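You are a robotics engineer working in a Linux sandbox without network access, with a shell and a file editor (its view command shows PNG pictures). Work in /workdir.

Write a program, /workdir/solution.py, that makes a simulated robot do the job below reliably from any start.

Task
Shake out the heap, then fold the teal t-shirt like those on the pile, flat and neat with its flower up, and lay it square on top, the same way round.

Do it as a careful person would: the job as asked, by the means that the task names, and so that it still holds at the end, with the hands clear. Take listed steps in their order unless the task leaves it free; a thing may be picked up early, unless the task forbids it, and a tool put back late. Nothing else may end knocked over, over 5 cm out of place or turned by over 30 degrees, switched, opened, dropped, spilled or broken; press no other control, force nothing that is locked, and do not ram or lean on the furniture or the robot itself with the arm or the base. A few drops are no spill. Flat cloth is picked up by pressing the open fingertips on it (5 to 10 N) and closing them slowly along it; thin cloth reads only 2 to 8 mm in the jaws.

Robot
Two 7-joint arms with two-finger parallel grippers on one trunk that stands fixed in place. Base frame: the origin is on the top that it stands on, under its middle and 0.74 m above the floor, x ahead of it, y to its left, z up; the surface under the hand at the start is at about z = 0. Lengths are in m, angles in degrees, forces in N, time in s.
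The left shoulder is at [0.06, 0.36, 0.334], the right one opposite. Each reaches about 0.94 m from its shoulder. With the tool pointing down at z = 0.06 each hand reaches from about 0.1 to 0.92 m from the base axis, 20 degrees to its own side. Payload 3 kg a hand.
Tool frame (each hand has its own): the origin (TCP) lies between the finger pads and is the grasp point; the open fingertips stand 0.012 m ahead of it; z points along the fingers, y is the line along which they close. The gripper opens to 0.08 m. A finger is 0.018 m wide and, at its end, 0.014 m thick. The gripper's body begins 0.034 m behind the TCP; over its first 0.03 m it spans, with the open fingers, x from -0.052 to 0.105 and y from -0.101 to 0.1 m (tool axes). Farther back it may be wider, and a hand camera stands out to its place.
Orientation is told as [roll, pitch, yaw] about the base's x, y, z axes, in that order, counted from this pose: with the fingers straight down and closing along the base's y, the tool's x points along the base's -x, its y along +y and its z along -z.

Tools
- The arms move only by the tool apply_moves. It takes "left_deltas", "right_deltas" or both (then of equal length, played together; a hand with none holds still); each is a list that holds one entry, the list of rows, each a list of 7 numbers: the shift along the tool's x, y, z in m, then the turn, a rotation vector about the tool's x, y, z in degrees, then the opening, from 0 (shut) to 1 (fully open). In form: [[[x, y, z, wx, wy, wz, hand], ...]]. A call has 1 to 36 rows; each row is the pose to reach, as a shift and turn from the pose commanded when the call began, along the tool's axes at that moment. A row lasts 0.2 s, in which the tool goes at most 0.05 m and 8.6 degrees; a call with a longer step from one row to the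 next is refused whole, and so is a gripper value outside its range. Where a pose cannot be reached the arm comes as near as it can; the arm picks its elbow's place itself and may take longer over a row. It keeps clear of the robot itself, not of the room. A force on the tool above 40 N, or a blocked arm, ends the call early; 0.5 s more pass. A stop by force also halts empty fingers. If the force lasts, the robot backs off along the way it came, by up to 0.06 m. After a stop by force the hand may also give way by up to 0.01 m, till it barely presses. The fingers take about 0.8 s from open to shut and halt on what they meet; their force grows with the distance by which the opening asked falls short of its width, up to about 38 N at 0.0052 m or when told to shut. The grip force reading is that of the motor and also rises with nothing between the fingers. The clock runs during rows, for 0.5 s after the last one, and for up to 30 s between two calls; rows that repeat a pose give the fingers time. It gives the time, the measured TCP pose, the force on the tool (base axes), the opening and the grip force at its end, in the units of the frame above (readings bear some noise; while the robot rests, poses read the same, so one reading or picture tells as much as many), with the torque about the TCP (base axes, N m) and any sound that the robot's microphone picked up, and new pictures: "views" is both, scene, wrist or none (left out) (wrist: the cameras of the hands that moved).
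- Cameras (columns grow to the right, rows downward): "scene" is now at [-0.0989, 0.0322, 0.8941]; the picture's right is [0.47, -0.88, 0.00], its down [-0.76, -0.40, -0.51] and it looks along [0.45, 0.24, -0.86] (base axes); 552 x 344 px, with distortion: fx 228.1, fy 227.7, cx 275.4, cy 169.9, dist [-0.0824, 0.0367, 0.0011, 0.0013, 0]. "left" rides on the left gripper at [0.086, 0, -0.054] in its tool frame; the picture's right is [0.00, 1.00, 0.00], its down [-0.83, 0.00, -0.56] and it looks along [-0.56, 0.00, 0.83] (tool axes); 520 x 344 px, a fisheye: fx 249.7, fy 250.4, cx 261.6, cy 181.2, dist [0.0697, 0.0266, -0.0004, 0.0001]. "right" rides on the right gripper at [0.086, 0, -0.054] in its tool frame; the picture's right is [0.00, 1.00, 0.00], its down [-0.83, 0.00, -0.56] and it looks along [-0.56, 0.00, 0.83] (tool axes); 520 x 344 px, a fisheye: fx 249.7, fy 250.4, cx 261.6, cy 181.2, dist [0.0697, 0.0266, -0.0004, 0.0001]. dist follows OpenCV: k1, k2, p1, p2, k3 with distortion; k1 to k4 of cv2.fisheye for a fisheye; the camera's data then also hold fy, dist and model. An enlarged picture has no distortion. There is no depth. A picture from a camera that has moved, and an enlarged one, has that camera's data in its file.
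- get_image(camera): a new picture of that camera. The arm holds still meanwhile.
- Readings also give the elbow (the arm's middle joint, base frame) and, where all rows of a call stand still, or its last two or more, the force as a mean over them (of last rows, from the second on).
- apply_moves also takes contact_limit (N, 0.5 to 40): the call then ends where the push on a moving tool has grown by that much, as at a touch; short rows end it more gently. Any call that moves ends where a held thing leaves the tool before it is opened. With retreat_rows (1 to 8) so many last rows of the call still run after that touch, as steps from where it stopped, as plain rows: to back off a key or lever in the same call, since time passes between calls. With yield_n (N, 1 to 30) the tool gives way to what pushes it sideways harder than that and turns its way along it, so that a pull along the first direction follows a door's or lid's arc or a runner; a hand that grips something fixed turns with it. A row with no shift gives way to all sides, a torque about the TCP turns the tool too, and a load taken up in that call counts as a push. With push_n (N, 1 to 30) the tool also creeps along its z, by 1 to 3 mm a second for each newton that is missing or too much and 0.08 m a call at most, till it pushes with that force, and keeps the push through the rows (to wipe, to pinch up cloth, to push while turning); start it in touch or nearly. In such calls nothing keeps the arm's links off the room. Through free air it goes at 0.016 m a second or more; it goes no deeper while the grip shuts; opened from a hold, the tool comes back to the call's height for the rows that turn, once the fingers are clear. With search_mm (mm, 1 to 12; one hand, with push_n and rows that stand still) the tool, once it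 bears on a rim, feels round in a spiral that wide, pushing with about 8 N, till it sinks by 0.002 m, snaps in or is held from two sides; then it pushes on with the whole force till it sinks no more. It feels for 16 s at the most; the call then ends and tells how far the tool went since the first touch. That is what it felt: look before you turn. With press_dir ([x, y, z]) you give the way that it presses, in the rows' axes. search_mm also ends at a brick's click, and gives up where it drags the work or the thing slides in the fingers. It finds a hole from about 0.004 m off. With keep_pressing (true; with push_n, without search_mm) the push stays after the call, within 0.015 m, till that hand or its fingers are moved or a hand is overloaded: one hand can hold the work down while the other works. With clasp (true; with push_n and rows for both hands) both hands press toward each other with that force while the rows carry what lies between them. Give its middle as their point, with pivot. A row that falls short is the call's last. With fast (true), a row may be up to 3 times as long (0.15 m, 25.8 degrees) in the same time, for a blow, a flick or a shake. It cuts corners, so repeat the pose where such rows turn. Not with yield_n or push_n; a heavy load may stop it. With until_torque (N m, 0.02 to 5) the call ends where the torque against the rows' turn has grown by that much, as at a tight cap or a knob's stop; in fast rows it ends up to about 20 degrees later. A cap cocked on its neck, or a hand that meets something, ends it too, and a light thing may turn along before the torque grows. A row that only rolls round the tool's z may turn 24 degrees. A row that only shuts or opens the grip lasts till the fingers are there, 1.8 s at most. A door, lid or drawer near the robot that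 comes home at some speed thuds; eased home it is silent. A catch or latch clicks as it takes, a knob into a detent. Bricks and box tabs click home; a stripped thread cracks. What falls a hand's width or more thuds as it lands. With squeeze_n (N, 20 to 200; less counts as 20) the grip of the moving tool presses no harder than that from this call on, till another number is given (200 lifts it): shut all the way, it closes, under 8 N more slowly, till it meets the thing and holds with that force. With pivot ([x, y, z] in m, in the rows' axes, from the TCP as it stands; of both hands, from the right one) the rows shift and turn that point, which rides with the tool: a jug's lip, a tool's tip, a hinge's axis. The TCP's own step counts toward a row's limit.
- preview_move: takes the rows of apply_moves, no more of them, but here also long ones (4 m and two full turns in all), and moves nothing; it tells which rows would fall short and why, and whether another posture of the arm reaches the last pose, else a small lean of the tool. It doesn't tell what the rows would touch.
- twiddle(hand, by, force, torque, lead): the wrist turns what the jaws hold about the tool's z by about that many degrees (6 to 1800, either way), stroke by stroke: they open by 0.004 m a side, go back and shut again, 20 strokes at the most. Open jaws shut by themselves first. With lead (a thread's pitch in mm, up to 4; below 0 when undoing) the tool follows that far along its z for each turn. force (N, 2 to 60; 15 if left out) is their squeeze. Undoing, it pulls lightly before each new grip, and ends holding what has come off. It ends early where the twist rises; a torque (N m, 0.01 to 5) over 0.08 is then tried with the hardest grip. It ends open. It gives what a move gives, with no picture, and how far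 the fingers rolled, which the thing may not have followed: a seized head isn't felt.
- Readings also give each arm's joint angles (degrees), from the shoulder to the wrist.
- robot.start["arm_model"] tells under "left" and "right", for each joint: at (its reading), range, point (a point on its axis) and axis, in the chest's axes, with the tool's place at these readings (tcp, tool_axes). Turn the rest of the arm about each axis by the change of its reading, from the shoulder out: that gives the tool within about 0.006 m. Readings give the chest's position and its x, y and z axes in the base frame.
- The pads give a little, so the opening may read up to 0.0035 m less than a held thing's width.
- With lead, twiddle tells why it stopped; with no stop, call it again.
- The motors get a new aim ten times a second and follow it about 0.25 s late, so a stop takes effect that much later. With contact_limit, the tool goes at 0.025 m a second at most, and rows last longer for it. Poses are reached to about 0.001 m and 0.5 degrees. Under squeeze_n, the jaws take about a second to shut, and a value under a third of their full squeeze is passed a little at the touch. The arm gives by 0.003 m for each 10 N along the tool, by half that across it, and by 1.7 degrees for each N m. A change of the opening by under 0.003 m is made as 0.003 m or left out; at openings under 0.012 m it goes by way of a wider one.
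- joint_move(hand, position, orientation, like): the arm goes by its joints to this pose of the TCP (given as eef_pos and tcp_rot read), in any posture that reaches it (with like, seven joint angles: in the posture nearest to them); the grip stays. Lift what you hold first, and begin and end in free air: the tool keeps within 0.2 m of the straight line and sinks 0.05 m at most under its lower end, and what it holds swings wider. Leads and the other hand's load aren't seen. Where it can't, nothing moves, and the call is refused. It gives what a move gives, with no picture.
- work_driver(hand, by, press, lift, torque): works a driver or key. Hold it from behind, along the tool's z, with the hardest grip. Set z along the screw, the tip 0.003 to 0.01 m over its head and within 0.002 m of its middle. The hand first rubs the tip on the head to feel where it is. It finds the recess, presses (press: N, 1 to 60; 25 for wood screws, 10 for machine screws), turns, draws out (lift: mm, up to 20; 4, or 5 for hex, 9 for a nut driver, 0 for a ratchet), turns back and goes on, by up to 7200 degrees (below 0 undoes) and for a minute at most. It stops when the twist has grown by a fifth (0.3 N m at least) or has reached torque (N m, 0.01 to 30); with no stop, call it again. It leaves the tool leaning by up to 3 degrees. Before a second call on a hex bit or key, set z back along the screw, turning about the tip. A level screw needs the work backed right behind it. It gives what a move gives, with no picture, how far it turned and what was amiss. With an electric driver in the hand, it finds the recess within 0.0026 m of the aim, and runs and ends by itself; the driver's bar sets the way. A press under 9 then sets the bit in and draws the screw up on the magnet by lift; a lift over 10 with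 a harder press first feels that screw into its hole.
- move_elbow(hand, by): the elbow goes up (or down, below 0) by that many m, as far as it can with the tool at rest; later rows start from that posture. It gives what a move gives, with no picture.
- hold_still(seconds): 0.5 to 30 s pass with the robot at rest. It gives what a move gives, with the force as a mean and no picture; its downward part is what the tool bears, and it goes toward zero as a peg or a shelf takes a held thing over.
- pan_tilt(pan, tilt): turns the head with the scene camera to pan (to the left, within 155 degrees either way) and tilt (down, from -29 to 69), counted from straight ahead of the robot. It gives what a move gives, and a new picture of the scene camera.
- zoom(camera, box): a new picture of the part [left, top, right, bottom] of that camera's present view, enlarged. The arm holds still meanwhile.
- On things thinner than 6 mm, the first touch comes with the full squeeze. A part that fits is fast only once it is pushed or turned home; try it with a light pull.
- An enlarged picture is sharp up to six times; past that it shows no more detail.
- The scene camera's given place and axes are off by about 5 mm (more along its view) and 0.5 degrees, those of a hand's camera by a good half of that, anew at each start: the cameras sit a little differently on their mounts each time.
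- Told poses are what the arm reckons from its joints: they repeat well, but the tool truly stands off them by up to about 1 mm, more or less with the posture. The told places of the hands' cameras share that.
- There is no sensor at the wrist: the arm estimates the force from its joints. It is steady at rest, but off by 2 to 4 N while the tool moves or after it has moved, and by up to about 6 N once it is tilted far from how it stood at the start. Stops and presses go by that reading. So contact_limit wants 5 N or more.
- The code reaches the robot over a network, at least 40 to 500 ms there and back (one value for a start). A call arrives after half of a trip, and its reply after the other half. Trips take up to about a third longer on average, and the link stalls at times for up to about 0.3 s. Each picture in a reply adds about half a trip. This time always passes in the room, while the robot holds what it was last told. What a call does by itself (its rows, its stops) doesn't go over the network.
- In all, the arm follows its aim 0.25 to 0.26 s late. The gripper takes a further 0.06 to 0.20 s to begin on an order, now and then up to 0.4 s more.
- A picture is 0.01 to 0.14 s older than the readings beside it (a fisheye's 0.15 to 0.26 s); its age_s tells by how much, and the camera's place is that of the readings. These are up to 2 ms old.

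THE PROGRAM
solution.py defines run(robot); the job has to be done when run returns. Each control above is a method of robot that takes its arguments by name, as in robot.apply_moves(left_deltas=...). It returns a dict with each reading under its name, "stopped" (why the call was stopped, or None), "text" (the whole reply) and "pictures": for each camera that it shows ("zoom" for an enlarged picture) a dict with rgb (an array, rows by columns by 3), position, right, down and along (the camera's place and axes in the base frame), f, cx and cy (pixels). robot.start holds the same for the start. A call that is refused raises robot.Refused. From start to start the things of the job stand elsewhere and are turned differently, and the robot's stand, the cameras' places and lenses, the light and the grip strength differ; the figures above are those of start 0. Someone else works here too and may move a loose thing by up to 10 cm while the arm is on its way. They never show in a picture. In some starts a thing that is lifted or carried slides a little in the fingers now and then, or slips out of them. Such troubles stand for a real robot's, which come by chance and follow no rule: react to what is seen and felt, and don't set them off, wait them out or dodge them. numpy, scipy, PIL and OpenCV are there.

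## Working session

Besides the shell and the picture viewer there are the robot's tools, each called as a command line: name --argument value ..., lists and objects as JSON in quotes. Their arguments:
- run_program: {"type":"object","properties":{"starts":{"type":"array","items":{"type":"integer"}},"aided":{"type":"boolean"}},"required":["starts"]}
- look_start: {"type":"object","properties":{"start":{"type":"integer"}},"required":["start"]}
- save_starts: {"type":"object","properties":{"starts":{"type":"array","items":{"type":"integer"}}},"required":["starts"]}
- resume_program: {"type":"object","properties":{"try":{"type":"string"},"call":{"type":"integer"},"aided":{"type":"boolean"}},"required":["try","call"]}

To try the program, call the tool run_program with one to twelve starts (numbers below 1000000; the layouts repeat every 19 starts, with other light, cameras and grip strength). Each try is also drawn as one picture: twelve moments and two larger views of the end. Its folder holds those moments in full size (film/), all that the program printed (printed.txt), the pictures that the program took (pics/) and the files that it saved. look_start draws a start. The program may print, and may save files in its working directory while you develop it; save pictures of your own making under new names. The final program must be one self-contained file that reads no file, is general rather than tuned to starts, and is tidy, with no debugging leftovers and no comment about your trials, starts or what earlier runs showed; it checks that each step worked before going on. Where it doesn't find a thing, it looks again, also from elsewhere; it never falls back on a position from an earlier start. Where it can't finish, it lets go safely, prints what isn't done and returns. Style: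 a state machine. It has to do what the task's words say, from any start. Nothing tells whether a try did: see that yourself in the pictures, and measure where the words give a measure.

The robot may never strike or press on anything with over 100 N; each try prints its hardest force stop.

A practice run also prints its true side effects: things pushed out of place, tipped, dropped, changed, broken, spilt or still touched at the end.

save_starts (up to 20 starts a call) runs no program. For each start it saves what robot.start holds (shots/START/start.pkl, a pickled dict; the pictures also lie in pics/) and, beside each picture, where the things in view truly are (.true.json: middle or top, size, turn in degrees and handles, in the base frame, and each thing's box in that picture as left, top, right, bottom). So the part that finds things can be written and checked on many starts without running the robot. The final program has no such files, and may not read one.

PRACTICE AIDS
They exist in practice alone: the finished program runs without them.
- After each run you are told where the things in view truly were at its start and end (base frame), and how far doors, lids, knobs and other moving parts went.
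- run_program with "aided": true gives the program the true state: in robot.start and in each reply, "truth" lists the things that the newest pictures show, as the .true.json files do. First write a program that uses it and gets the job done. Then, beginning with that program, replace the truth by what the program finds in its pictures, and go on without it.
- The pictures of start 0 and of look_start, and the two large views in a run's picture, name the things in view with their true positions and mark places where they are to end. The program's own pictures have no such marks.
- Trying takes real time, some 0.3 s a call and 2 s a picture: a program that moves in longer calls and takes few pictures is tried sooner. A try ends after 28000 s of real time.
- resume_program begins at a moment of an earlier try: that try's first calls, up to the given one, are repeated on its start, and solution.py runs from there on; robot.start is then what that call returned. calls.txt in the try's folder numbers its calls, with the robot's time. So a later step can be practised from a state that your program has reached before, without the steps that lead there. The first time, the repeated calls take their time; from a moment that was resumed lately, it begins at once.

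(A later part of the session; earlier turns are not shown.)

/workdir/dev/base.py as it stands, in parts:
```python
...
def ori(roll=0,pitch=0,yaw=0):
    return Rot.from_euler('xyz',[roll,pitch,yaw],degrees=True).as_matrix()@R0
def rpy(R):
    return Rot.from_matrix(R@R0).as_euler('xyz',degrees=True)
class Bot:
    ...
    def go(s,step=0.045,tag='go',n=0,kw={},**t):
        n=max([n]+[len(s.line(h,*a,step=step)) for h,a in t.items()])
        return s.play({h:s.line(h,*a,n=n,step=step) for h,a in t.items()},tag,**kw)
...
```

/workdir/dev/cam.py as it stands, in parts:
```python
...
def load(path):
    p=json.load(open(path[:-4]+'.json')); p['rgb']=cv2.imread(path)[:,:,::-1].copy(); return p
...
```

```bash
cd /workdir; cat > dev/kin.py <<'E'
import numpy as np
from scipy.spatial.transform import Rotation as Rot
def skew(a): return np.array([[0,-a[2],a[1]],[a[2],0,-a[0]],[-a[1],a[0],0]])
class Arm:
    def __init__(s,start,h):
        m=start['arm_model'][h]; c=np.array(start['chest position'])
        s.at=np.array(m['at']); s.lo,s.hi=np.array(m['range']).T
        s.pt=np.array(m['point'])+c; s.ax=np.array(m['axis']); s.ax/=np.linalg.norm(s.ax,axis=1,keepdims=True)
        s.tcp=np.array(m['tcp'])+c; s.R=np.array(m['tool_axes']).T
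        s.K=[skew(a) for a in s.ax]; s.K2=[k@k for k in s.K]
    def fk(s,q):
        R=np.eye(3); t=np.zeros(3); P=np.empty((7,3)); A=np.empty((7,3))
        d=np.radians(q-s.at)
        for i in range(7):
            P[i]=R@s.pt[i]+t; A[i]=R@s.ax[i]
            R=R@(np.eye(3)+np.sin(d[i])*s.K[i]+(1-np.cos(d[i]))*s.K2[i]); t=P[i]-R@s.pt[i]
        return R@s.tcp+t,R@s.R,P,A
    def ik(s,p,R,q,it=40,margin=2):
        q=np.array(q,float)
        for _ in range(it):
            a,Ra,P,A=s.fk(q); E=R@Ra.T
            w=Rot.from_matrix(E).as_rotvec()
            e=np.r_[p-a,0.3*w]
            if np.abs(e).max()<5e-4: break
            J=np.vstack([np.cross(A,a-P).T,0.3*A.T])
            for _ in range(3):
                dq=np.degrees(J.T@np.linalg.solve(J@J.T+1e-4*np.eye(6),e)); dq*=min(1,20/(np.abs(dq).max()+1e-9))
                bad=((q<=s.lo+margin+1e-6)&(dq<0))|((q>=s.hi-margin-1e-6)&(dq>0))
                if not bad.any(): break
                J[:,bad]=0
            q=np.clip(q+dq,s.lo+margin,s.hi-margin)
        return q,np.abs(e).max()
E
python3 - <<'E'
import sys; sys.path.insert(0,'dev')
from kin import *; from base import ori,rpy
import pickle,time
np.set_printoptions(precision=3,suppress=True,linewidth=200)
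s=pickle.load(open('shots/6/start.pkl','rb'))
L=Arm(s,'left');Rr=Arm(s,'right')
p,R,P,A=L.fk(np.array([57.8, 30.5, 13.2, 124.4, -14.6, 26.6, 37.3])); print(p,rpy(R),P)
p,R,P,A=Rr.fk(np.array([-13.5, -98.5, 75.1, 173.6, 75.7, 100.7, -7.6])); print(p,rpy(R),P)
# reach map: radial plane, tool tilt (positive: fingers pointing outward)
for tilt in [-60,-45,-30,-15,0,15,30,45,60,75,90]:
  for z in [0.01,0.06,0.15,0.3,0.45,0.6,0.7,0.8]:
    ok=[]
    q=np.array([0,0,0,120,0,60,0.])
    for r in np.arange(0.1,1.1,0.02):
        q1,e=L.ik(np.array([0.06+r,0.36,z]),ori(0,-tilt,0),np.array([0,0,0,120,0,60,0.]),margin=3)
        if e<1e-3 and abs(q1[2])<10 and abs(q1[4])<10: ok.append(r)
    print(tilt,z,'%.2f-%.2f'%(min(ok),max(ok)) if ok else None,end=' | ')
  print()
E
```

```text
[ 0.229 -0.17   0.051] [ -0.12    0.15  -45.041] [[ 0.06   0.36   0.334]
 [ 0.06   0.36   0.334]
 [ 0.145  0.224  0.606]
 [ 0.166  0.156  0.566]
 [ 0.218 -0.083  0.258]
 [ 0.218 -0.083  0.258]
 [ 0.23  -0.17   0.151]]
[ 0.238 -0.189  0.187] [-0.325  0.649  0.297] [[ 0.06  -0.36   0.334]
 [ 0.06  -0.36   0.334]
 [-0.244 -0.287  0.287]
 [-0.229 -0.209  0.308]
 [ 0.153 -0.176  0.395]
 [ 0.153 -0.176  0.395]
 [ 0.239 -0.188  0.287]]
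-60 0.01 0.10-0.56 | -60 0.06 0.10-0.56 | -60 0.15 0.10-0.58 | -60 0.3 0.10-0.56 | -60 0.45 0.10-0.52 | -60 0.6 0.10-0.42 | -60 0.7 0.10-0.28 | -60 0.8 None | 
-45 0.01 0.12-0.62 | -45 0.06 0.14-0.62 | -45 0.15 0.16-0.62 | -45 0.3 0.10-0.60 | -45 0.45 0.10-0.54 | -45 0.6 0.10-0.44 | -45 0.7 0.10-0.34 | -45 0.8 None | 
-30 0.01 0.18-0.68 | -30 0.06 0.20-0.68 | -30 0.15 0.20-0.68 | -30 0.3 0.10-0.66 | -30 0.45 0.10-0.60 | -30 0.6 0.10-0.50 | -30 0.7 0.10-0.38 | -30 0.8 0.10-0.16 | 
-15 0.01 0.24-0.74 | -15 0.06 0.26-0.74 | -15 0.15 0.26-0.74 | -15 0.3 0.16-0.72 | -15 0.45 0.10-0.66 | -15 0.6 0.10-0.56 | -15 0.7 0.10-0.44 | -15 0.8 0.10-0.24 | 
0 0.01 0.30-0.78 | 0 0.06 0.32-0.80 | 0 0.15 0.32-0.80 | 0 0.3 0.24-0.78 | 0 0.45 0.10-0.72 | 0 0.6 0.10-0.62 | 0 0.7 0.10-0.52 | 0 0.8 0.10-0.34 | 
15 0.01 0.34-0.84 | 15 0.06 0.36-0.84 | 15 0.15 0.38-0.84 | 15 0.3 0.32-0.84 | 15 0.45 0.14-0.78 | 15 0.6 0.10-0.70 | 15 0.7 0.10-0.60 | 15 0.8 0.10-0.46 | 
30 0.01 0.54-0.86 | 30 0.06 0.48-0.88 | 30 0.15 0.42-0.88 | 30 0.3 0.40-0.88 | 30 0.45 0.20-0.84 | 30 0.6 0.10-0.76 | 30 0.7 0.10-0.68 | 30 0.8 0.10-0.56 | 
45 0.01 0.70-0.88 | 45 0.06 0.68-0.90 | 45 0.15 0.60-0.92 | 45 0.3 0.44-0.92 | 45 0.45 0.32-0.90 | 45 0.6 0.14-0.82 | 45 0.7 0.10-0.76 | 45 0.8 0.10-0.66 | 
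60 0.01 0.82-0.86 | 60 0.06 0.82-0.90 | 60 0.15 0.80-0.92 | 60 0.3 0.66-0.94 | 60 0.45 0.42-0.92 | 60 0.6 0.22-0.88 | 60 0.7 0.10-0.82 | 60 0.8 0.10-0.74 | 
75 0.01 None | 75 0.06 None | 75 0.15 0.88-0.90 | 75 0.3 0.86-0.94 | 75 0.45 0.70-0.92 | 75 0.6 0.26-0.90 | 75 0.7 0.18-0.86 | 75 0.8 0.10-0.78 | 
90 0.01 None | 90 0.06 None | 90 0.15 None | 90 0.3 None | 90 0.45 0.88-0.92 | 90 0.6 0.36-0.90 | 90 0.7 0.22-0.86 | 90 0.8 0.10-0.82 | 
```

```bash
cd /workdir; python3 - <<'E'
import sys; sys.path.insert(0,'dev')
from kin import *; from base import ori,rpy
import pickle,time
np.set_printoptions(precision=2,suppress=True,linewidth=200)
s=pickle.load(open('shots/6/start.pkl','rb'))
L=Arm(s,'left');Rr=Arm(s,'right')
def side(az,el,up):
    z=np.array([np.cos(np.radians(az))*np.cos(np.radians(el)),np.sin(np.radians(az))*np.cos(np.radians(el)),np.sin(np.radians(el))])
    y=np.cross(z,[0,0,up]); y/=np.linalg.norm(y); return np.c_[np.cross(y,z),y,z]
rng=np.random.default_rng(0)
for az in (45,90,120):
 for z in (0.1,0.25,0.5,0.8):
  for up in (1,-1):
    best=None
    for k in range(30):
        q0=np.array([20,0,0,120,0,60,0.])+rng.normal(size=7)*[20,20,30,20,70,40,70]
        q,e=Rr.ik(np.array([0.42,-0.05,z]),side(az,0,up),np.clip(q0,Rr.lo,Rr.hi))
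        if e<1e-3:
            c=np.sum(((q-[0,0,0,110,0,70,-45])/[100,60,60,70,150,100,160])**2)
            if best is None or c<best[0]: best=c,q
    print(az,z,up,best and (best[1],Rr.fk(best[1])[2][3]))
E
```

```text
45 0.1 1 (array([  5.5 ,  30.76,  24.18, 156.69, 162.  ,  91.13, -13.09]), array([ 0.28, -0.3 ,  0.57]))
45 0.1 -1 (array([   5.54,   30.75,   24.14,  156.68,  162.  ,   91.15, -193.05]), array([ 0.28, -0.3 ,  0.57]))
45 0.25 1 (array([112.8 , -45.11, -89.44, 161.79, 162.  ,  56.97, -37.1 ]), array([ 0.22, -0.53,  0.56]))
45 0.25 -1 (array([-68.76,  74.09,  81.26, 159.52, 160.31,  47.64, 114.7 ]), array([ 0.25, -0.62,  0.41]))
45 0.5 1 (array([ 29.19, -37.45,  11.59, 146.9 , 162.  ,  21.75,  23.84]), array([-0.06, -0.41,  0.63]))
45 0.5 -1 (array([  11.55,  -42.12,   28.27,  148.68,  154.18,   26.22, -137.65]), array([-0.1 , -0.35,  0.62]))
45 0.8 1 (array([  12.34,  -24.22,    6.66,   96.09, -119.78,  -31.  ,  -53.23]), array([ 0.  , -0.36,  0.66]))
45 0.8 -1 (array([ 34.47, -35.56,   9.55, 122.64,  50.2 ,   3.56, -44.62]), array([-0.04, -0.42,  0.64]))
90 0.1 1 (array([  6.9 ,  32.32,   8.89, 141.  , 103.83,  83.69,   5.62]), array([ 0.29, -0.32,  0.56]))
90 0.1 -1 (array([   6.53,   32.3 ,    9.25,  141.03,  103.74,   83.56, -174.38]), array([ 0.29, -0.32,  0.56]))
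90 0.25 1 (array([ 15.01,   3.85,   2.61, 151.17, 105.98,  82.5 ,  23.91]), array([ 0.16, -0.33,  0.64]))
90 0.25 -1 (array([  13.38,    3.89,    4.25,  151.21,  106.01,   82.49, -156.18]), array([ 0.16, -0.33,  0.64]))
90 0.5 1 (array([ 19.12, -28.05,   0.71, 146.16,  99.88,  72.83,  60.45]), array([-0.01, -0.38,  0.65]))
90 0.5 -1 (array([  17.25,  -28.08,    2.25,  146.19,  100.26,   73.6 , -119.44]), array([-0.01, -0.38,  0.65]))
90 0.8 1 (array([ 16.46, -28.26,   2.61, 110.15,  88.49,  71.26,  98.53]), array([-0.02, -0.38,  0.65]))
90 0.8 -1 (array([ 15.57, -28.28,   3.16, 110.15,  88.81,  71.63, -81.48]), array([-0.02, -0.38,  0.65]))
120 0.1 1 (array([  7.61,  39.48,   7.43, 123.7 ,  72.77,  90.48,  17.72]), array([ 0.32, -0.31,  0.53]))
120 0.1 -1 (array([   5.8 ,   39.71,    9.27,  123.66,   72.  ,   89.52, -162.04]), array([ 0.32, -0.32,  0.53]))
120 0.25 1 (array([ 11.67,  16.82,   2.77, 132.17,  76.08,  97.34,  30.24]), array([ 0.23, -0.32,  0.61]))
120 0.25 -1 (array([   7.08,   16.93,    7.49,  132.22,   75.35,   96.22, -149.52]), array([ 0.23, -0.33,  0.61]))
120 0.5 1 (array([ 12.56,  -8.86,   0.52, 127.96,  81.65, 104.78,  59.82]), array([ 0.09, -0.35,  0.66]))
120 0.5 -1 (array([  18.65,   -8.92,   -5.17,  127.99,   81.15,  103.96, -120.08]), array([ 0.09, -0.36,  0.66]))
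120 0.8 1 (array([ 10.41,  -9.96,   1.89,  92.93,  92.58, 107.55,  97.38]), array([ 0.09, -0.35,  0.66]))
120 0.8 -1 (array([ 11.58,  -9.91,   0.91,  92.83,  92.39, 107.37, -82.58]), array([ 0.09, -0.35,  0.66]))
```

```bash
cd /workdir; cat > dev/e3.py <<'E'
def side(az,el,up=1):
    z=np.array([np.cos(np.radians(az))*np.cos(np.radians(el)),np.sin(np.radians(az))*np.cos(np.radians(el)),np.sin(np.radians(el))])
    y=np.cross(z,[0,0,up]); y/=np.linalg.norm(y); return np.c_[np.cross(y,z),y,z]
S={'left':1,'right':-1}
def tee(r): return [t for t in r['truth'] if t['name']=='teal t-shirt'][0]
def run(robot):
    b=Bot(robot)
    c=np.array(tee(robot.start)['centre'])
    A,B=('left','right') if c[1]<0 else ('right','left')
    H={h:side(-95*S[h],0) for h in S}
    b.go(**{A:([c[0]+0.03,c[1]+0.03*S[A],0.2],ori(0,0,-60*S[A])),B:([0.45,0.3*S[B],0.35],ori(0,0,-60*S[B]))})
    robot.pan_tilt(pan=0,tilt=45)
    b.go(**{A:([c[0]+0.02,c[1],0.055],None)},step=0.04)
    b.go(**{A:(None,None,0.0)},n=1)
    b.go(**{A:([0.3,c[1]*0.5,0.35],None)})
    b.go(**{A:([0.42,0,0.6],None),B:([0.42,0.2*S[B],0.3],H[B])})
    for k in range(3):
        r=robot.get_image(camera='scene'); t=tee(r); print(t)
        robot.zoom(camera='scene',box=[76,0,476,250]); robot.get_image(camera=B)
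        q=np.array(t['own_corners']); i=np.argmin(q[:,2]); p=q[i]+[0,0,0.015]; print('lowest',i,p)
        z=H[B][:,2]
        b.go(**{B:(p-0.12*z,H[B],1.0)},kw={'views':'wrist'})
        b.go(**{B:(p+0.01*z,None)},step=0.03,kw={'views':'wrist'})
        b.go(**{B:(None,None,0.0)},n=1)
        if b.last[B+'_gripper_width']<0.0008: print('missed'); return
        if k==2: break
        b.go(**{A:([0.42,0.2*S[A],0.45],H[A]),B:([0.42,0.12*S[B],0.45],None)})
        robot.zoom(camera='scene',box=[76,0,476,250])
        b.go(**{A:(None,None,1.0)},n=1)
        b.go(**{A:([0.42,0.22*S[A],0.3],H[A]),B:([0.42,0,0.75],None)})
        robot.hold_still(seconds=1)
        A,B=B,A
    b.go(**{A:([0.42,0.25*S[A],0.5],H[A]),B:([0.42,0.25*S[B],0.5],None)})
    r=robot.get_image(camera='scene'); print(tee(r))
    robot.zoom(camera='scene',box=[76,0,476,250])
E
cat dev/base.py dev/e3.py > solution.py
```

```text
(no output)
```

run_program --starts '[0,6,3,10]' --aided true

```text
start 0: the program ran to its end; ended at 46 s after 34 calls; force stops 0; side effects: tee is still touched; picture: runs/005_start0/film.png
truly, at the start (base frame, m): teal t-shirt middle [0.209, 0.113, 0.035], its own corners (two of the hem, then the upper outer ends) [[0.216, 0.157, 0.001], [0.236, 0.107, 0.002], [0.219, -0.002, 0.001], [0.151, 0.153, 0.001]], the middle of its top edge [0.208, 0.084, 0.056], 18% lying open; folded teal t-shirt middle [0.163, 0.562, 0.031], turned -107.0 degrees; folded teal t-shirt middle [0.172, 0.563, 0.01], turned -110.0 degrees; purple cloth middle [0.517, 0.684, 0.016], its own corners [[0.483, 0.796, 0.001], [0.429, 0.661, 0.013], [0.491, 0.526, 0.022], [0.628, 0.707, 0.001]], 37% lying open; window handle middle [0.779, -0.093, 0.587], turned to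 0.0 degrees (shut 0.0, open 90.0)
truly, at the end (base frame, m): teal t-shirt middle [0.413, 0.03, 0.511], its own corners (two of the hem, then the upper outer ends) [[0.368, 0.076, 0.282], [0.375, -0.035, 0.451], [0.425, 0.008, 0.732], [0.442, 0.056, 0.313]], the middle of its top edge [0.415, -0.037, 0.536], 10% lying open; window handle middle [0.779, -0.093, 0.587], turned to 0.0 degrees (shut 0.0, open 90.0)
truly, parts that move: window handle turns from 0 (shut) to 90 (open) degrees: 0 at the start, 0 to 0 on the way, 0 at the end
[1.5, -1.6, 3.1], 0.0799)
{'name': 'teal t-shirt', 'centre': [0.42, -0.034, 0.509], 'corners': [[0.342, -0.048, 0.456], [0.38, -0.106, 0.379], [0.497, -0.018, 0.341], [0.477, 0.027, 0.33]], 'top_z': 0.769, 'own_corners': [[0.421, 0.005, 0.738], [0.469, 0.024, 0.509], [0.401, -0.084, 0.29], [0.354, -0.074, 0.474]], 'lies_open': 0.11, 'neck': [0.473, -0.052, 0.353]}
lowest 2 [ 0.401 -0.084  0.305]
go t 30.9 wall 281.5 stop None ('l', [0.4205, -0.0007, 0.7508], [40.6, 89.8, 125.6], [-0.2, 1.1, -3.1], 0.0029) ('r', [0.4114, -0.2038, 0.3048], [8.1, 89.9, -77.0], [0.3, -3.1, 0.7], 0.0799)
go t 32.6 wall 291.9 stop None ('l', [0.4205, -0.0005, 0.7507], [39.6, 89.8, 124.6], [0.4, 1.5, -2.2], 0.0029) ('r', [0.3999, -0.0731, 0.3049], [15.2, 90.0, -69.9], [-1.3, -2.8, 0.4], 0.0799)
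go t 34.2 wall 300.0 stop None ('l', [0.4205, -0.0005, 0.7507], [40.1, 89.8, 125.1], [0.4, 1.4, -2.1], 0.0029) ('r', [0.3999, -0.0736, 0.3047], [14.1, 90.0, -71.0], [0.0, -1.7, 1.4], 0.0025)
go t 36.6 wall 318.9 stop None ('l', [0.4207, 0.2001, 0.4504], [175.2, 89.9, -99.8], [1.4, -0.4, -0.4], 0.0029) ('r', [0.4194, -0.12, 0.45], [-178.2, 90.0, 96.7], [-0.2, -1.3, -1.3], 0.0025)
go t 38.3 wall 333.4 stop None ('l', [0.4204, 0.1995, 0.45], [152.8, 90.0, -122.2], [1.0, 0.2, 0.0], 0.0799) ('r', [0.4194, -0.12, 0.4497], [-170.5, 89.9, 104.3], [-0.3, -1.3, -1.4], 0.0025)
go t 40.4 wall 347.9 stop None ('l', [0.42, 0.2194, 0.3003], [168.8, 90.0, -106.2], [0.4, 1.7, -0.3], 0.0799) ('r', [0.4205, 0.0006, 0.7514], [-174.1, 90.0, 100.8], [2.5, -0.1, -2.9], 0.0025)
{'name': 'teal t-shirt', 'centre': [0.41, 0.041, 0.512], 'corners': [[0.361, -0.033, 0.452], [0.428, -0.039, 0.48], [0.42, 0.124, 0.331], [0.383, 0.127, 0.355]], 'top_z': 0.77, 'own_corners': [[0.384, 0.107, 0.287], [0.371, -0.034, 0.451], [0.425, 0.008, 0.732], [0.432, 0.081, 0.315]], 'lies_open': 0.1, 'neck': [0.414, -0.03, 0.534]}
lowest 0 [0.384 0.107 0.302]
go t 43.1 wall 367.7 stop None ('l', [0.3945, 0.2258, 0.3021], [156.4, 90.0, -118.5], [2.3, 1.3, -1.4], 0.0799) ('r', [0.4204, -0.0005, 0.7501], [-170.2, 89.9, 104.6], [0.6, -1.4, -1.2], 0.0025)
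go t 44.8 wall 379.6 stop None ('l', [0.3829, 0.0959, 0.3023], [165.0, 90.0, -110.1], [1.6, 3.0, -1.2], 0.0799) ('r', [0.4203, -0.0003, 0.7501], [-173.5, 90.0, 101.4], [0.7, -1.5, -1.2], 0.0025)
go t 46.4 wall 393.2 stop None ('l', [0.383, 0.0963, 0.3022], [162.5, 90.0, -112.5], [1.7, 2.8, -0.9], 0.0) ('r', [0.4203, -0.0004, 0.7501], [-170.2, 89.9, 104.7], [0.7, -1.5, -1.2], 0.0025)
missed

start 6: the program ran to its end; ended at 52 s after 37 calls; force stops 0; side effects: tee is still touched; picture: runs/005_start6/film.png
truly, at the start (base frame, m): teal t-shirt middle [0.212, -0.191, 0.032], its own corners (two of the hem, then the upper outer ends) [[0.133, -0.195, 0.001], [0.205, -0.186, 0.001], [0.261, -0.289, 0.001], [0.157, -0.114, 0.001]], the middle of its top edge [0.296, -0.213, 0.005], 20% lying open
truly, at the end (base frame, m): teal t-shirt middle [0.415, 0.0, 0.429], its own corners (two of the hem, then the upper outer ends) [[0.428, 0.024, 0.335], [0.42, 0.247, 0.486], [0.409, 0.124, 0.233], [0.421, -0.262, 0.485]], the middle of its top edge [0.422, -0.123, 0.319], 17% lying open; window handle middle [0.779, -0.394, 0.587], turned to 0.0 degrees (shut 0.0, open 90.0)
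truly, parts that move: window handle turns from 0 (shut) to 90 (open) degrees: 0 at the start, 0 to 0 on the way, 0 at the end
.0001, 0.75], [-63.0, 90.0, -148.1], [3.3, 1.3, -0.1], 0.0023)
go t 34.6 wall 321.7 stop None ('l', [0.4626, 0.0076, 0.3009], [66.7, 89.9, 151.8], [-1.5, 0.6, -0.6], 0.0798) ('r', [0.4204, 0.0002, 0.7499], [-61.6, 90.0, -146.7], [3.4, 1.3, -0.2], 0.0023)
go t 36.1 wall 331.9 stop None ('l', [0.4627, 0.0081, 0.3009], [63.5, 89.8, 148.7], [-1.5, 0.4, -0.6], 0.0025) ('r', [0.4204, 0.0002, 0.7499], [-65.2, 90.0, -150.3], [3.3, 1.3, -0.2], 0.0023)
go t 38.6 wall 350.9 stop None ('l', [0.4201, 0.1204, 0.4499], [62.3, 89.8, 147.4], [-1.8, -1.3, -0.7], 0.0025) ('r', [0.4203, -0.1997, 0.4492], [-94.9, 90.0, -180.0], [2.1, 3.5, 2.5], 0.0023)
go t 40.4 wall 364.3 stop None ('l', [0.4202, 0.1203, 0.4498], [59.0, 89.9, 144.2], [-1.8, -1.4, -0.8], 0.0025) ('r', [0.4198, -0.1997, 0.45], [-87.6, 90.0, -172.7], [1.8, 3.7, 2.3], 0.0798)
go t 42.6 wall 382.1 stop None ('l', [0.4203, 0.0, 0.7499], [-104.9, 90.0, -19.9], [-1.6, -0.4, -0.9], 0.0025) ('r', [0.4201, -0.2202, 0.2999], [-167.4, 90.0, 107.5], [4.7, 0.5, 2.2], 0.0798)
{'name': 'teal t-shirt', 'centre': [0.394, 0.004, 0.502], 'corners': [[0.36, -0.076, 0.276], [0.447, -0.09, 0.469], [0.468, 0.07, 0.338], [0.36, 0.067, 0.456]], 'top_z': 0.771, 'own_corners': [[0.433, 0.022, 0.495], [0.421, -0.004, 0.736], [0.374, 0.071, 0.451], [0.353, -0.066, 0.275]], 'lies_open': 0.13, 'neck': [0.442, 0.08, 0.349]}
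lowest 3 [ 0.353 -0.066  0.29 ]
go t 45.8 wall 411.3 stop None ('l', [0.4202, -0.0002, 0.75], [-130.1, 89.9, -45.1], [-1.1, -0.9, -0.8], 0.0025) ('r', [0.3636, -0.1852, 0.2895], [-154.2, 90.0, 120.5], [5.5, 1.5, -0.1], 0.0798)
go t 47.5 wall 425.1 stop None ('l', [0.4202, -0.0001, 0.75], [-129.9, 89.9, -44.9], [-1.1, -0.7, -0.8], 0.0025) ('r', [0.3521, -0.0562, 0.2899], [-133.1, 90.0, 141.8], [2.2, 0.5, 0.8], 0.0798)
go t 49.2 wall 434.6 stop None ('l', [0.4202, -0.0002, 0.75], [-130.0, 89.9, -45.0], [-1.2, -1.0, -0.7], 0.0025) ('r', [0.3523, -0.056, 0.2897], [-136.1, 90.0, 138.7], [2.5, 0.2, 1.3], 0.0023)
go t 51.4 wall 450.0 stop None ('l', [0.4192, 0.2488, 0.5008], [-140.3, 89.9, -55.2], [-1.2, -2.4, 0.1], 0.0025) ('r', [0.42, -0.2494, 0.5004], [-29.0, 90.0, -114.0], [3.8, 4.8, 0.7], 0.0023)
{'name': 'teal t-shirt', 'centre': [0.415, 0.0, 0.429], 'corners': [[0.404, 0.258, 0.511], [0.417, -0.263, 0.51], [0.431, -0.265, 0.492], [0.421, 0.265, 0.5]], 'top_z': 0.522, 'own_corners': [[0.448, 0.024, 0.337], [0.42, 0.246, 0.486], [0.41, 0.124, 0.233], [0.421, -0.262, 0.485]], 'lies_open': 0.18, 'neck': [0.421, -0.123, 0.32]}

start 3: the program ran to its end; ended at 53 s after 37 calls; force stops 0; side effects: tee is still touched; picture: runs/005_start3/film.png
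truly, at the start (base frame, m): teal t-shirt middle [0.206, 0.091, 0.032], its own corners (two of the hem, then the upper outer ends) [[0.285, 0.095, 0.001], [0.213, 0.086, 0.001], [0.157, 0.189, 0.001], [0.261, 0.014, 0.001]], the middle of its top edge [0.122, 0.113, 0.005], 21% lying open; purple cloth middle [0.518, 0.683, 0.016], its own corners [[0.483, 0.795, 0.001], [0.429, 0.661, 0.013], [0.491, 0.526, 0.022], [0.628, 0.707, 0.001]], 37% lying open; folded teal t-shirt middle [0.182, 0.556, 0.031], turned -100.0 degrees; folded teal t-shirt middle [0.192, 0.553, 0.01], turned -102.0 degrees
truly, at the end (base frame, m): teal t-shirt middle [0.417, 0.006, 0.446], its own corners (two of the hem, then the upper outer ends) [[0.42, -0.25, 0.483], [0.426, -0.047, 0.326], [0.446, 0.263, 0.505], [0.403, -0.085, 0.254]], the middle of its top edge [0.424, 0.148, 0.371], 16% lying open; window handle middle [0.779, -0.094, 0.587], turned to 0.0 degrees (shut 0.0, open 90.0)
truly, parts that move: window handle turns from 0 (shut) to 90 (open) degrees: 0 at the start, 0 to 0 on the way, 0 at the end
1275, 0.3019], [-138.4, 90.0, 136.7], [-2.3, 0.0, 1.3], 0.0799)
go t 35.1 wall 295.8 stop None ('l', [0.4201, 0.0004, 0.7493], [160.9, 90.0, -114.0], [3.3, -2.4, -1.8], 0.0025) ('r', [0.439, 0.0027, 0.302], [-146.7, 89.9, 128.4], [-1.8, 0.0, 4.6], 0.0799)
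go t 36.8 wall 306.6 stop None ('l', [0.4201, 0.0003, 0.7493], [159.7, 90.0, -115.2], [3.3, -2.5, -1.8], 0.0025) ('r', [0.4391, 0.0023, 0.3019], [-159.7, 90.0, 115.3], [-1.7, 0.1, 4.6], 0.0029)
go t 39.3 wall 325.7 stop None ('l', [0.4193, 0.2001, 0.4501], [176.7, 90.0, -98.2], [2.7, -2.5, -0.4], 0.0025) ('r', [0.4201, -0.1192, 0.4499], [-159.7, 90.0, 115.2], [0.4, 0.8, 2.2], 0.0029)
go t 41.0 wall 339.0 stop None ('l', [0.42, 0.2003, 0.4495], [166.4, 90.0, -108.4], [3.0, -2.6, -0.4], 0.0799) ('r', [0.42, -0.1201, 0.4498], [-173.7, 90.0, 101.3], [1.0, 1.1, 1.6], 0.0029)
go t 43.2 wall 352.5 stop None ('l', [0.4198, 0.2206, 0.2994], [177.6, 90.0, -97.3], [3.8, -2.8, -0.7], 0.0799) ('r', [0.4193, 0.0003, 0.7505], [-156.2, 90.0, 118.7], [-2.2, 0.2, 2.1], 0.0029)
{'name': 'teal t-shirt', 'centre': [0.392, 0.006, 0.523], 'corners': [[0.31, -0.046, 0.446], [0.427, -0.056, 0.513], [0.466, 0.029, 0.389], [0.325, 0.029, 0.348]], 'top_z': 0.782, 'own_corners': [[0.42, 0.0, 0.733], [0.428, -0.002, 0.514], [0.442, 0.041, 0.302], [0.388, -0.053, 0.456]], 'lies_open': 0.11, 'neck': [0.404, 0.013, 0.362]}
lowest 2 [0.442 0.041 0.317]
go t 46.6 wall 377.2 stop None ('l', [0.4528, 0.16, 0.3173], [-6.9, 90.0, 77.7], [3.5, -3.5, -1.4], 0.0799) ('r', [0.4192, -0.0001, 0.75], [-171.5, 90.0, 103.4], [-1.4, 0.0, 0.9], 0.0029)
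go t 48.4 wall 392.6 stop None ('l', [0.4413, 0.0311, 0.3162], [125.9, 90.0, -149.1], [3.1, -1.8, -1.0], 0.0799) ('r', [0.4192, -0.0002, 0.75], [-174.0, 90.0, 100.9], [-1.5, 0.2, 1.0], 0.0029)
go t 50.1 wall 404.9 stop None ('l', [0.4413, 0.0306, 0.3162], [114.5, 90.0, -160.5], [3.6, -2.4, -0.9], 0.0022) ('r', [0.4192, -0.0001, 0.75], [-173.2, 90.0, 101.7], [-1.4, 0.1, 0.9], 0.0029)
go t 52.4 wall 422.7 stop None ('l', [0.4202, 0.2492, 0.4991], [68.6, 90.0, 153.5], [2.5, -4.9, -0.5], 0.0022) ('r', [0.4192, -0.2494, 0.5001], [-161.6, 90.0, 113.4], [-2.1, 2.2, 1.5], 0.0029)
{'name': 'teal t-shirt', 'centre': [0.418, 0.006, 0.446], 'corners': [[0.411, -0.265, 0.509], [0.421, -0.263, 0.505], [0.452, 0.259, 0.494], [0.42, 0.262, 0.509]], 'top_z': 0.534, 'own_corners': [[0.42, -0.25, 0.483], [0.421, -0.047, 0.326], [0.445, 0.263, 0.505], [0.413, -0.085, 0.254]], 'lies_open': 0.16, 'neck': [0.423, 0.148, 0.371]}

start 10: the program ran to its end; ended at 74 s after 37 calls; force stops 0; side effects: tee is still touched; picture: runs/005_start10/film.png
truly, at the start (base frame, m): teal t-shirt middle [0.209, -0.187, 0.035], its own corners (two of the hem, then the upper outer ends) [[0.216, -0.143, 0.001], [0.236, -0.193, 0.002], [0.219, -0.302, 0.001], [0.151, -0.147, 0.001]], the middle of its top edge [0.208, -0.216, 0.056], 18% lying open
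truly, at the end (base frame, m): teal t-shirt middle [0.412, 0.013, 0.439], its own corners (two of the hem, then the upper outer ends) [[0.42, -0.258, 0.488], [0.431, -0.033, 0.35], [0.419, 0.255, 0.487], [0.393, -0.093, 0.243]], the middle of its top edge [0.418, 0.146, 0.342], 17% lying open; window handle middle [0.779, -0.393, 0.587], turned to 0.0 degrees (shut 0.0, open 90.0)
truly, parts that move: window handle turns from 0 (shut) to 90 (open) degrees: 0 at the start, 0 to 0 on the way, 0 at the end
1, 0.7516], [-109.1, 90.0, 165.8], [1.2, -0.4, -1.6], 0.0023)
go t 45.5 wall 395.8 stop None ('l', [0.4525, 0.05, 0.3175], [-81.0, 89.4, 3.9], [2.4, 0.9, -1.6], 0.0799) ('r', [0.4232, -0.0131, 0.7516], [-110.3, 90.0, 164.6], [1.1, -0.3, -1.6], 0.0023)
go t 49.4 wall 421.2 stop None ('l', [0.4525, 0.0505, 0.3174], [-78.0, 89.4, 6.9], [2.5, 1.0, -1.6], 0.0038) ('r', [0.4232, -0.0131, 0.7516], [-110.0, 90.0, 164.9], [1.2, -0.2, -1.7], 0.0023)
go t 52.0 wall 440.3 stop None ('l', [0.4187, 0.1198, 0.4505], [-71.7, 89.4, 13.3], [1.7, -1.4, -3.6], 0.0038) ('r', [0.4202, -0.2007, 0.4498], [-142.4, 89.9, 132.5], [-0.2, 0.8, -2.0], 0.0023)
go t 55.0 wall 461.3 stop None ('l', [0.4188, 0.1196, 0.4503], [-77.2, 89.4, 7.7], [1.7, -1.4, -3.9], 0.0038) ('r', [0.4205, -0.2006, 0.4499], [-106.5, 90.0, 168.4], [-0.5, 0.9, -1.9], 0.0799)
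go t 58.4 wall 478.8 stop None ('l', [0.4157, -0.0006, 0.7502], [-76.6, 89.4, 8.3], [1.2, 0.3, -3.5], 0.0038) ('r', [0.4201, -0.2207, 0.3005], [-95.3, 90.0, 179.7], [-0.5, -0.2, -1.0], 0.0799)
{'name': 'teal t-shirt', 'centre': [0.396, -0.02, 0.545], 'corners': [[0.311, -0.007, 0.381], [0.373, -0.073, 0.358], [0.48, -0.078, 0.4], [0.438, 0.025, 0.516]], 'top_z': 0.778, 'own_corners': [[0.43, -0.079, 0.304], [0.381, 0.011, 0.47], [0.416, 0.005, 0.737], [0.379, 0.02, 0.357]], 'lies_open': 0.1, 'neck': [0.45, -0.009, 0.6]}
lowest 0 [ 0.43  -0.079  0.319]
go t 64.3 wall 512.9 stop None ('l', [0.4157, -0.0007, 0.7501], [-76.3, 89.4, 8.5], [1.2, 0.3, -3.5], 0.0038) ('r', [0.4396, -0.1983, 0.3203], [-86.6, 90.0, -171.6], [1.0, 0.6, -1.9], 0.0799)
go t 66.9 wall 527.4 stop None ('l', [0.4157, -0.0005, 0.7501], [-76.4, 89.4, 8.5], [1.3, 0.3, -3.5], 0.0038) ('r', [0.4287, -0.0687, 0.3201], [-113.1, 90.0, 161.9], [0.5, -2.4, -2.2], 0.0799)
go t 69.3 wall 538.9 stop None ('l', [0.4158, -0.0006, 0.7501], [-76.1, 89.4, 8.8], [1.4, 0.3, -3.5], 0.0038) ('r', [0.4289, -0.069, 0.3201], [-102.0, 90.0, 172.9], [0.4, -2.3, -2.2], 0.0025)
go t 72.0 wall 554.6 stop None ('l', [0.4183, 0.2485, 0.5003], [-77.2, 89.4, 7.7], [0.5, -4.4, -1.0], 0.0038) ('r', [0.4199, -0.2491, 0.5001], [-53.8, 89.9, -138.8], [-0.6, 2.3, -2.1], 0.0025)
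{'name': 'teal t-shirt', 'centre': [0.411, 0.013, 0.439], 'corners': [[0.412, -0.262, 0.504], [0.421, -0.263, 0.504], [0.426, 0.262, 0.499], [0.418, 0.269, 0.501]], 'top_z': 0.532, 'own_corners': [[0.42, -0.258, 0.488], [0.432, -0.033, 0.35], [0.419, 0.255, 0.487], [0.389, -0.093, 0.243]], 'lies_open': 0.17, 'neck': [0.418, 0.146, 0.342]}
```

```bash
cd /workdir; ls -la --time-style=full-iso runs/005_*/printed.txt; ls runs/005_start6/pics | grep png | tr '\n' ' '; cat runs/005_start6/calls.txt | tr '\n' ';'; cat > dev/mont.py <<'E'
import sys,cv2,numpy as np,glob
def mont(files,out,cols=3,size=(552,344)):
    ims=[]
    for f in files:
        im=cv2.resize(cv2.imread(f),size) if isinstance(f,str) else cv2.resize(f,size)
        if isinstance(f,str): cv2.putText(im,'/'.join(f.split('/')[1:]).replace('pics/',''),(3,14),0,.45,(0,255,255),1)
        ims.append(im)
    while len(ims)%cols: ims.append(ims[0]*0)
    cv2.imwrite(out,np.vstack([np.hstack(ims[i:i+cols]) for i in range(0,len(ims),cols)]))
if __name__=='__main__':
    mont(sys.argv[3:],sys.argv[1],int(sys.argv[2]))
E
python3 dev/mont.py pics/m.png 3 runs/005_start6/pics/*zoom.png runs/005_start3/pics/*zoom.png
```

```text
-rw-r--r-- 1 agent agent 4904 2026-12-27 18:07:35.650836994 +0000 runs/005_start0/printed.txt
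-rw-r--r-- 1 agent agent 5449 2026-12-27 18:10:23.242514603 +0000 runs/005_start10/printed.txt
-rw-r--r-- 1 agent agent 5442 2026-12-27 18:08:08.882509692 +0000 runs/005_start3/printed.txt
-rw-r--r-- 1 agent agent 5389 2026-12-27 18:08:42.238510911 +0000 runs/005_start6/printed.txt
000_left.png 000_right.png 000_scene.png 002_scene.png 008_scene.png 009_zoom.png 010_right.png 011_right.png 012_right.png 016_zoom.png 021_scene.png 022_zoom.png 023_left.png 024_left.png 025_left.png 029_zoom.png 034_scene.png 035_zoom.png 036_right.png 037_right.png 038_right.png 042_scene.png 043_zoom.png 1 2.4 s apply_moves;2 3.8 s pan_tilt;3 5.3 s apply_moves;4 8.2 s apply_moves;5 10.4 s apply_moves;6 14.9 s apply_moves;7 15.0 s get_image;8 15.2 s zoom;9 15.4 s get_image;10 16.9 s apply_moves;11 18.5 s apply_moves;12 20.4 s apply_moves;13 24.9 s apply_moves;14 25.0 s zoom;15 27.3 s apply_moves;16 29.5 s apply_moves;17 31.1 s hold_still;18 31.2 s get_image;19 31.4 s zoom;20 31.6 s get_image;21 32.9 s apply_moves;22 34.6 s apply_moves;23 36.1 s apply_moves;24 38.6 s apply_moves;25 38.8 s zoom;26 40.4 s apply_moves;27 42.6 s apply_moves;28 44.3 s hold_still;29 44.4 s get_image;30 44.6 s zoom;31 44.8 s get_image;32 45.8 s apply_moves;33 47.5 s apply_moves;34 49.2 s apply_moves;35 51.4 s apply_moves;36 51.5 s get_image;37 51.7 s zoom;
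```

View /workdir/pics/m.png

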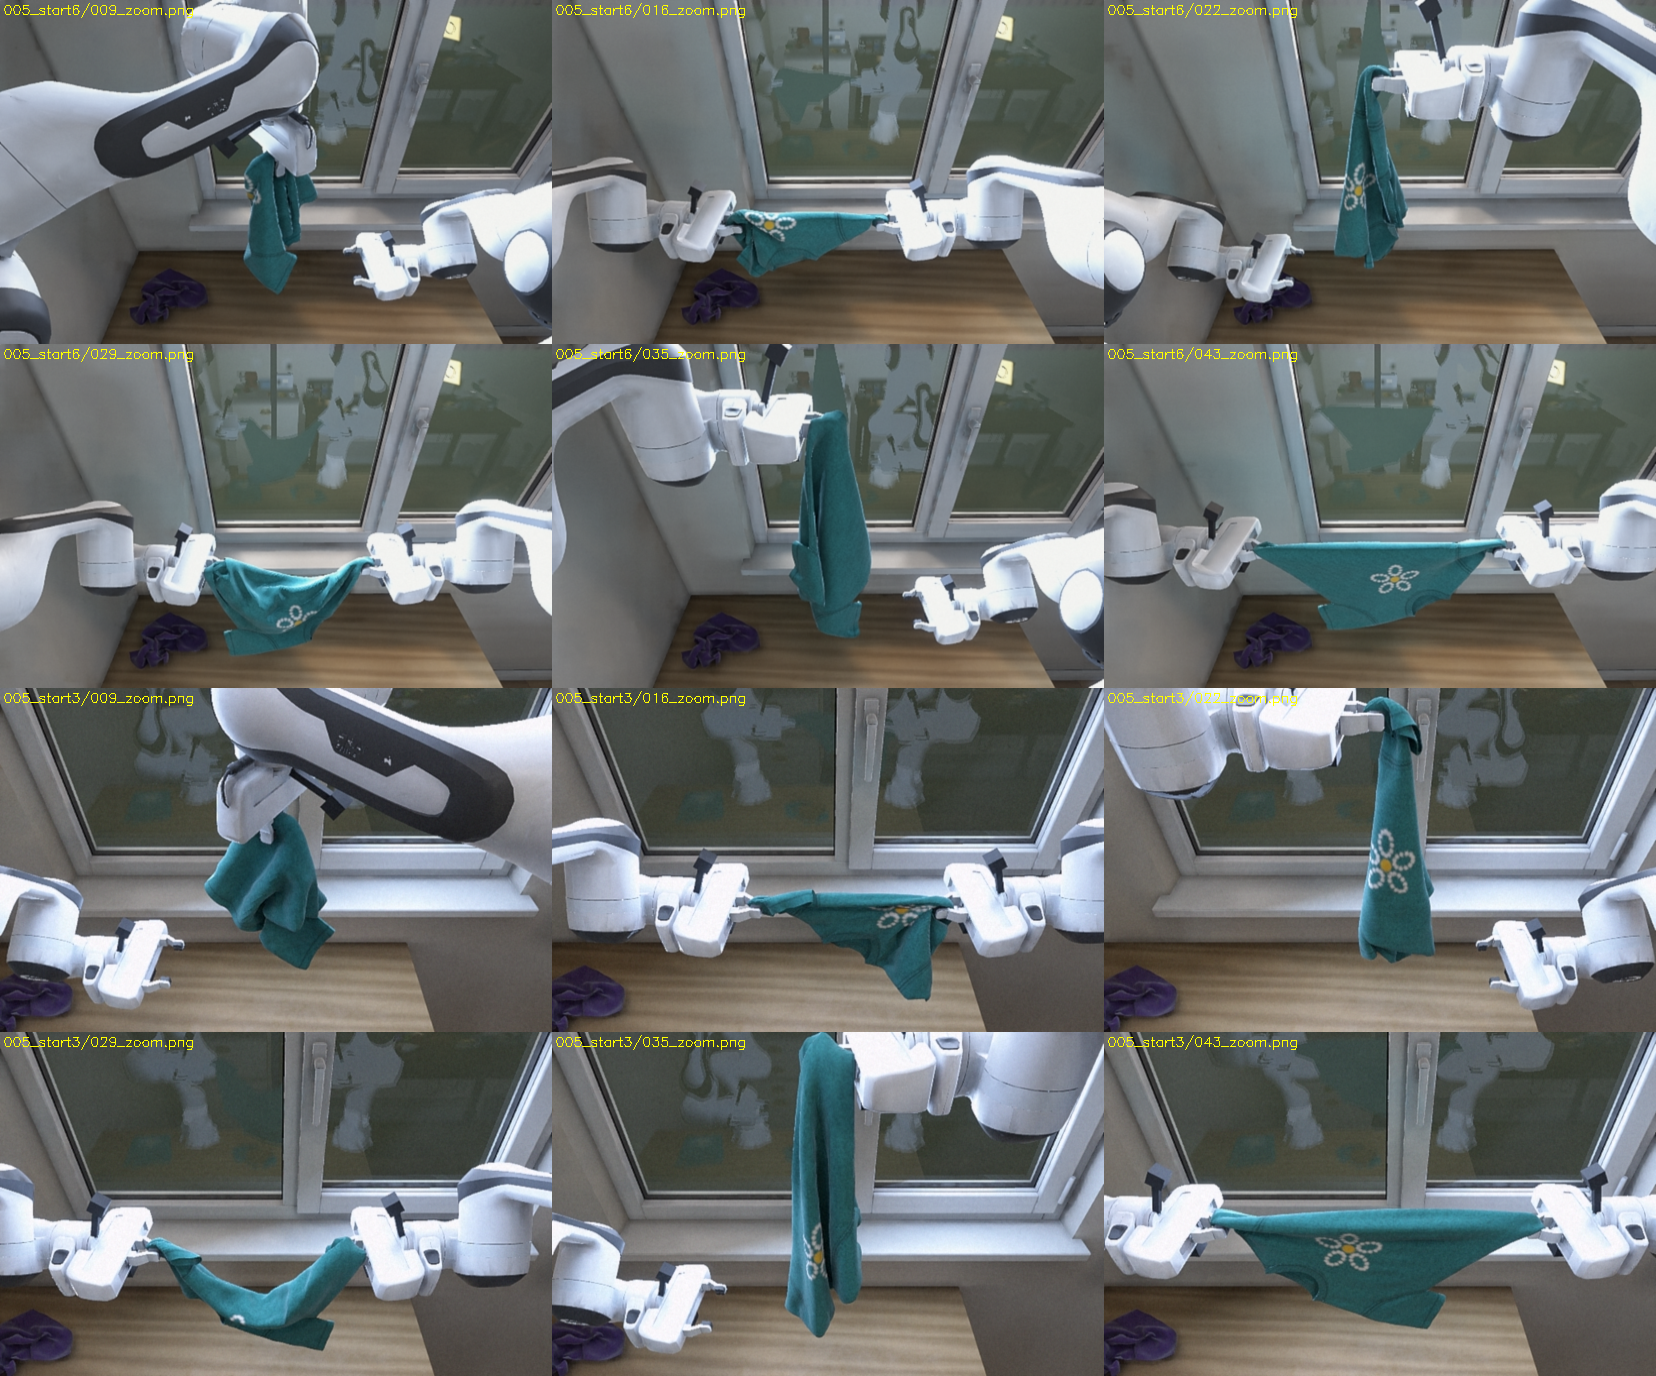

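```bash
cd /workdir; python3 dev/mont.py pics/m.png 3 runs/005_start6/pics/0{10,11,12,23,24,25,36,37,38}_[lr]*.png runs/005_start10/pics/0{23,24,25}_[lr]*.png; python3 - <<'E'
import cv2
im=cv2.imread('/workdir/runs/005_start3/pics/043_zoom.png'); print(im.shape)
cv2.imwrite('/workdir/pics/t.png',cv2.resize(im[150:320,90:460],None,fx=4,fy=4,interpolation=cv2.INTER_CUBIC))
E
```

```text
(347, 552, 3)[ WARN:0@0.083] global loadsave.cpp:275 findDecoder imread_('runs/005_start10/pics/023_[lr]*.png'): can't open/read file: check file path/integrity
Traceback (most recent call last):
  File "/workdir/dev/mont.py", line 11, in <module>
    mont(sys.argv[3:],sys.argv[1],int(sys.argv[2]))
    ~~~~^^^^^^^^^^^^^^^^^^^^^^^^^^^^^^^^^^^^^^^^^^^
  File "/workdir/dev/mont.py", line 5, in mont
    im=cv2.resize(cv2.imread(f),size) if isinstance(f,str) else cv2.resize(f,size)
       ~~~~~~~~~~^^^^^^^^^^^^^^^^^^^^
cv2.error: OpenCV(4.12.0) /io/opencv/modules/imgproc/src/resize.cpp:4208: error: (-215:Assertion failed) !ssize.empty() in function 'resize'
```

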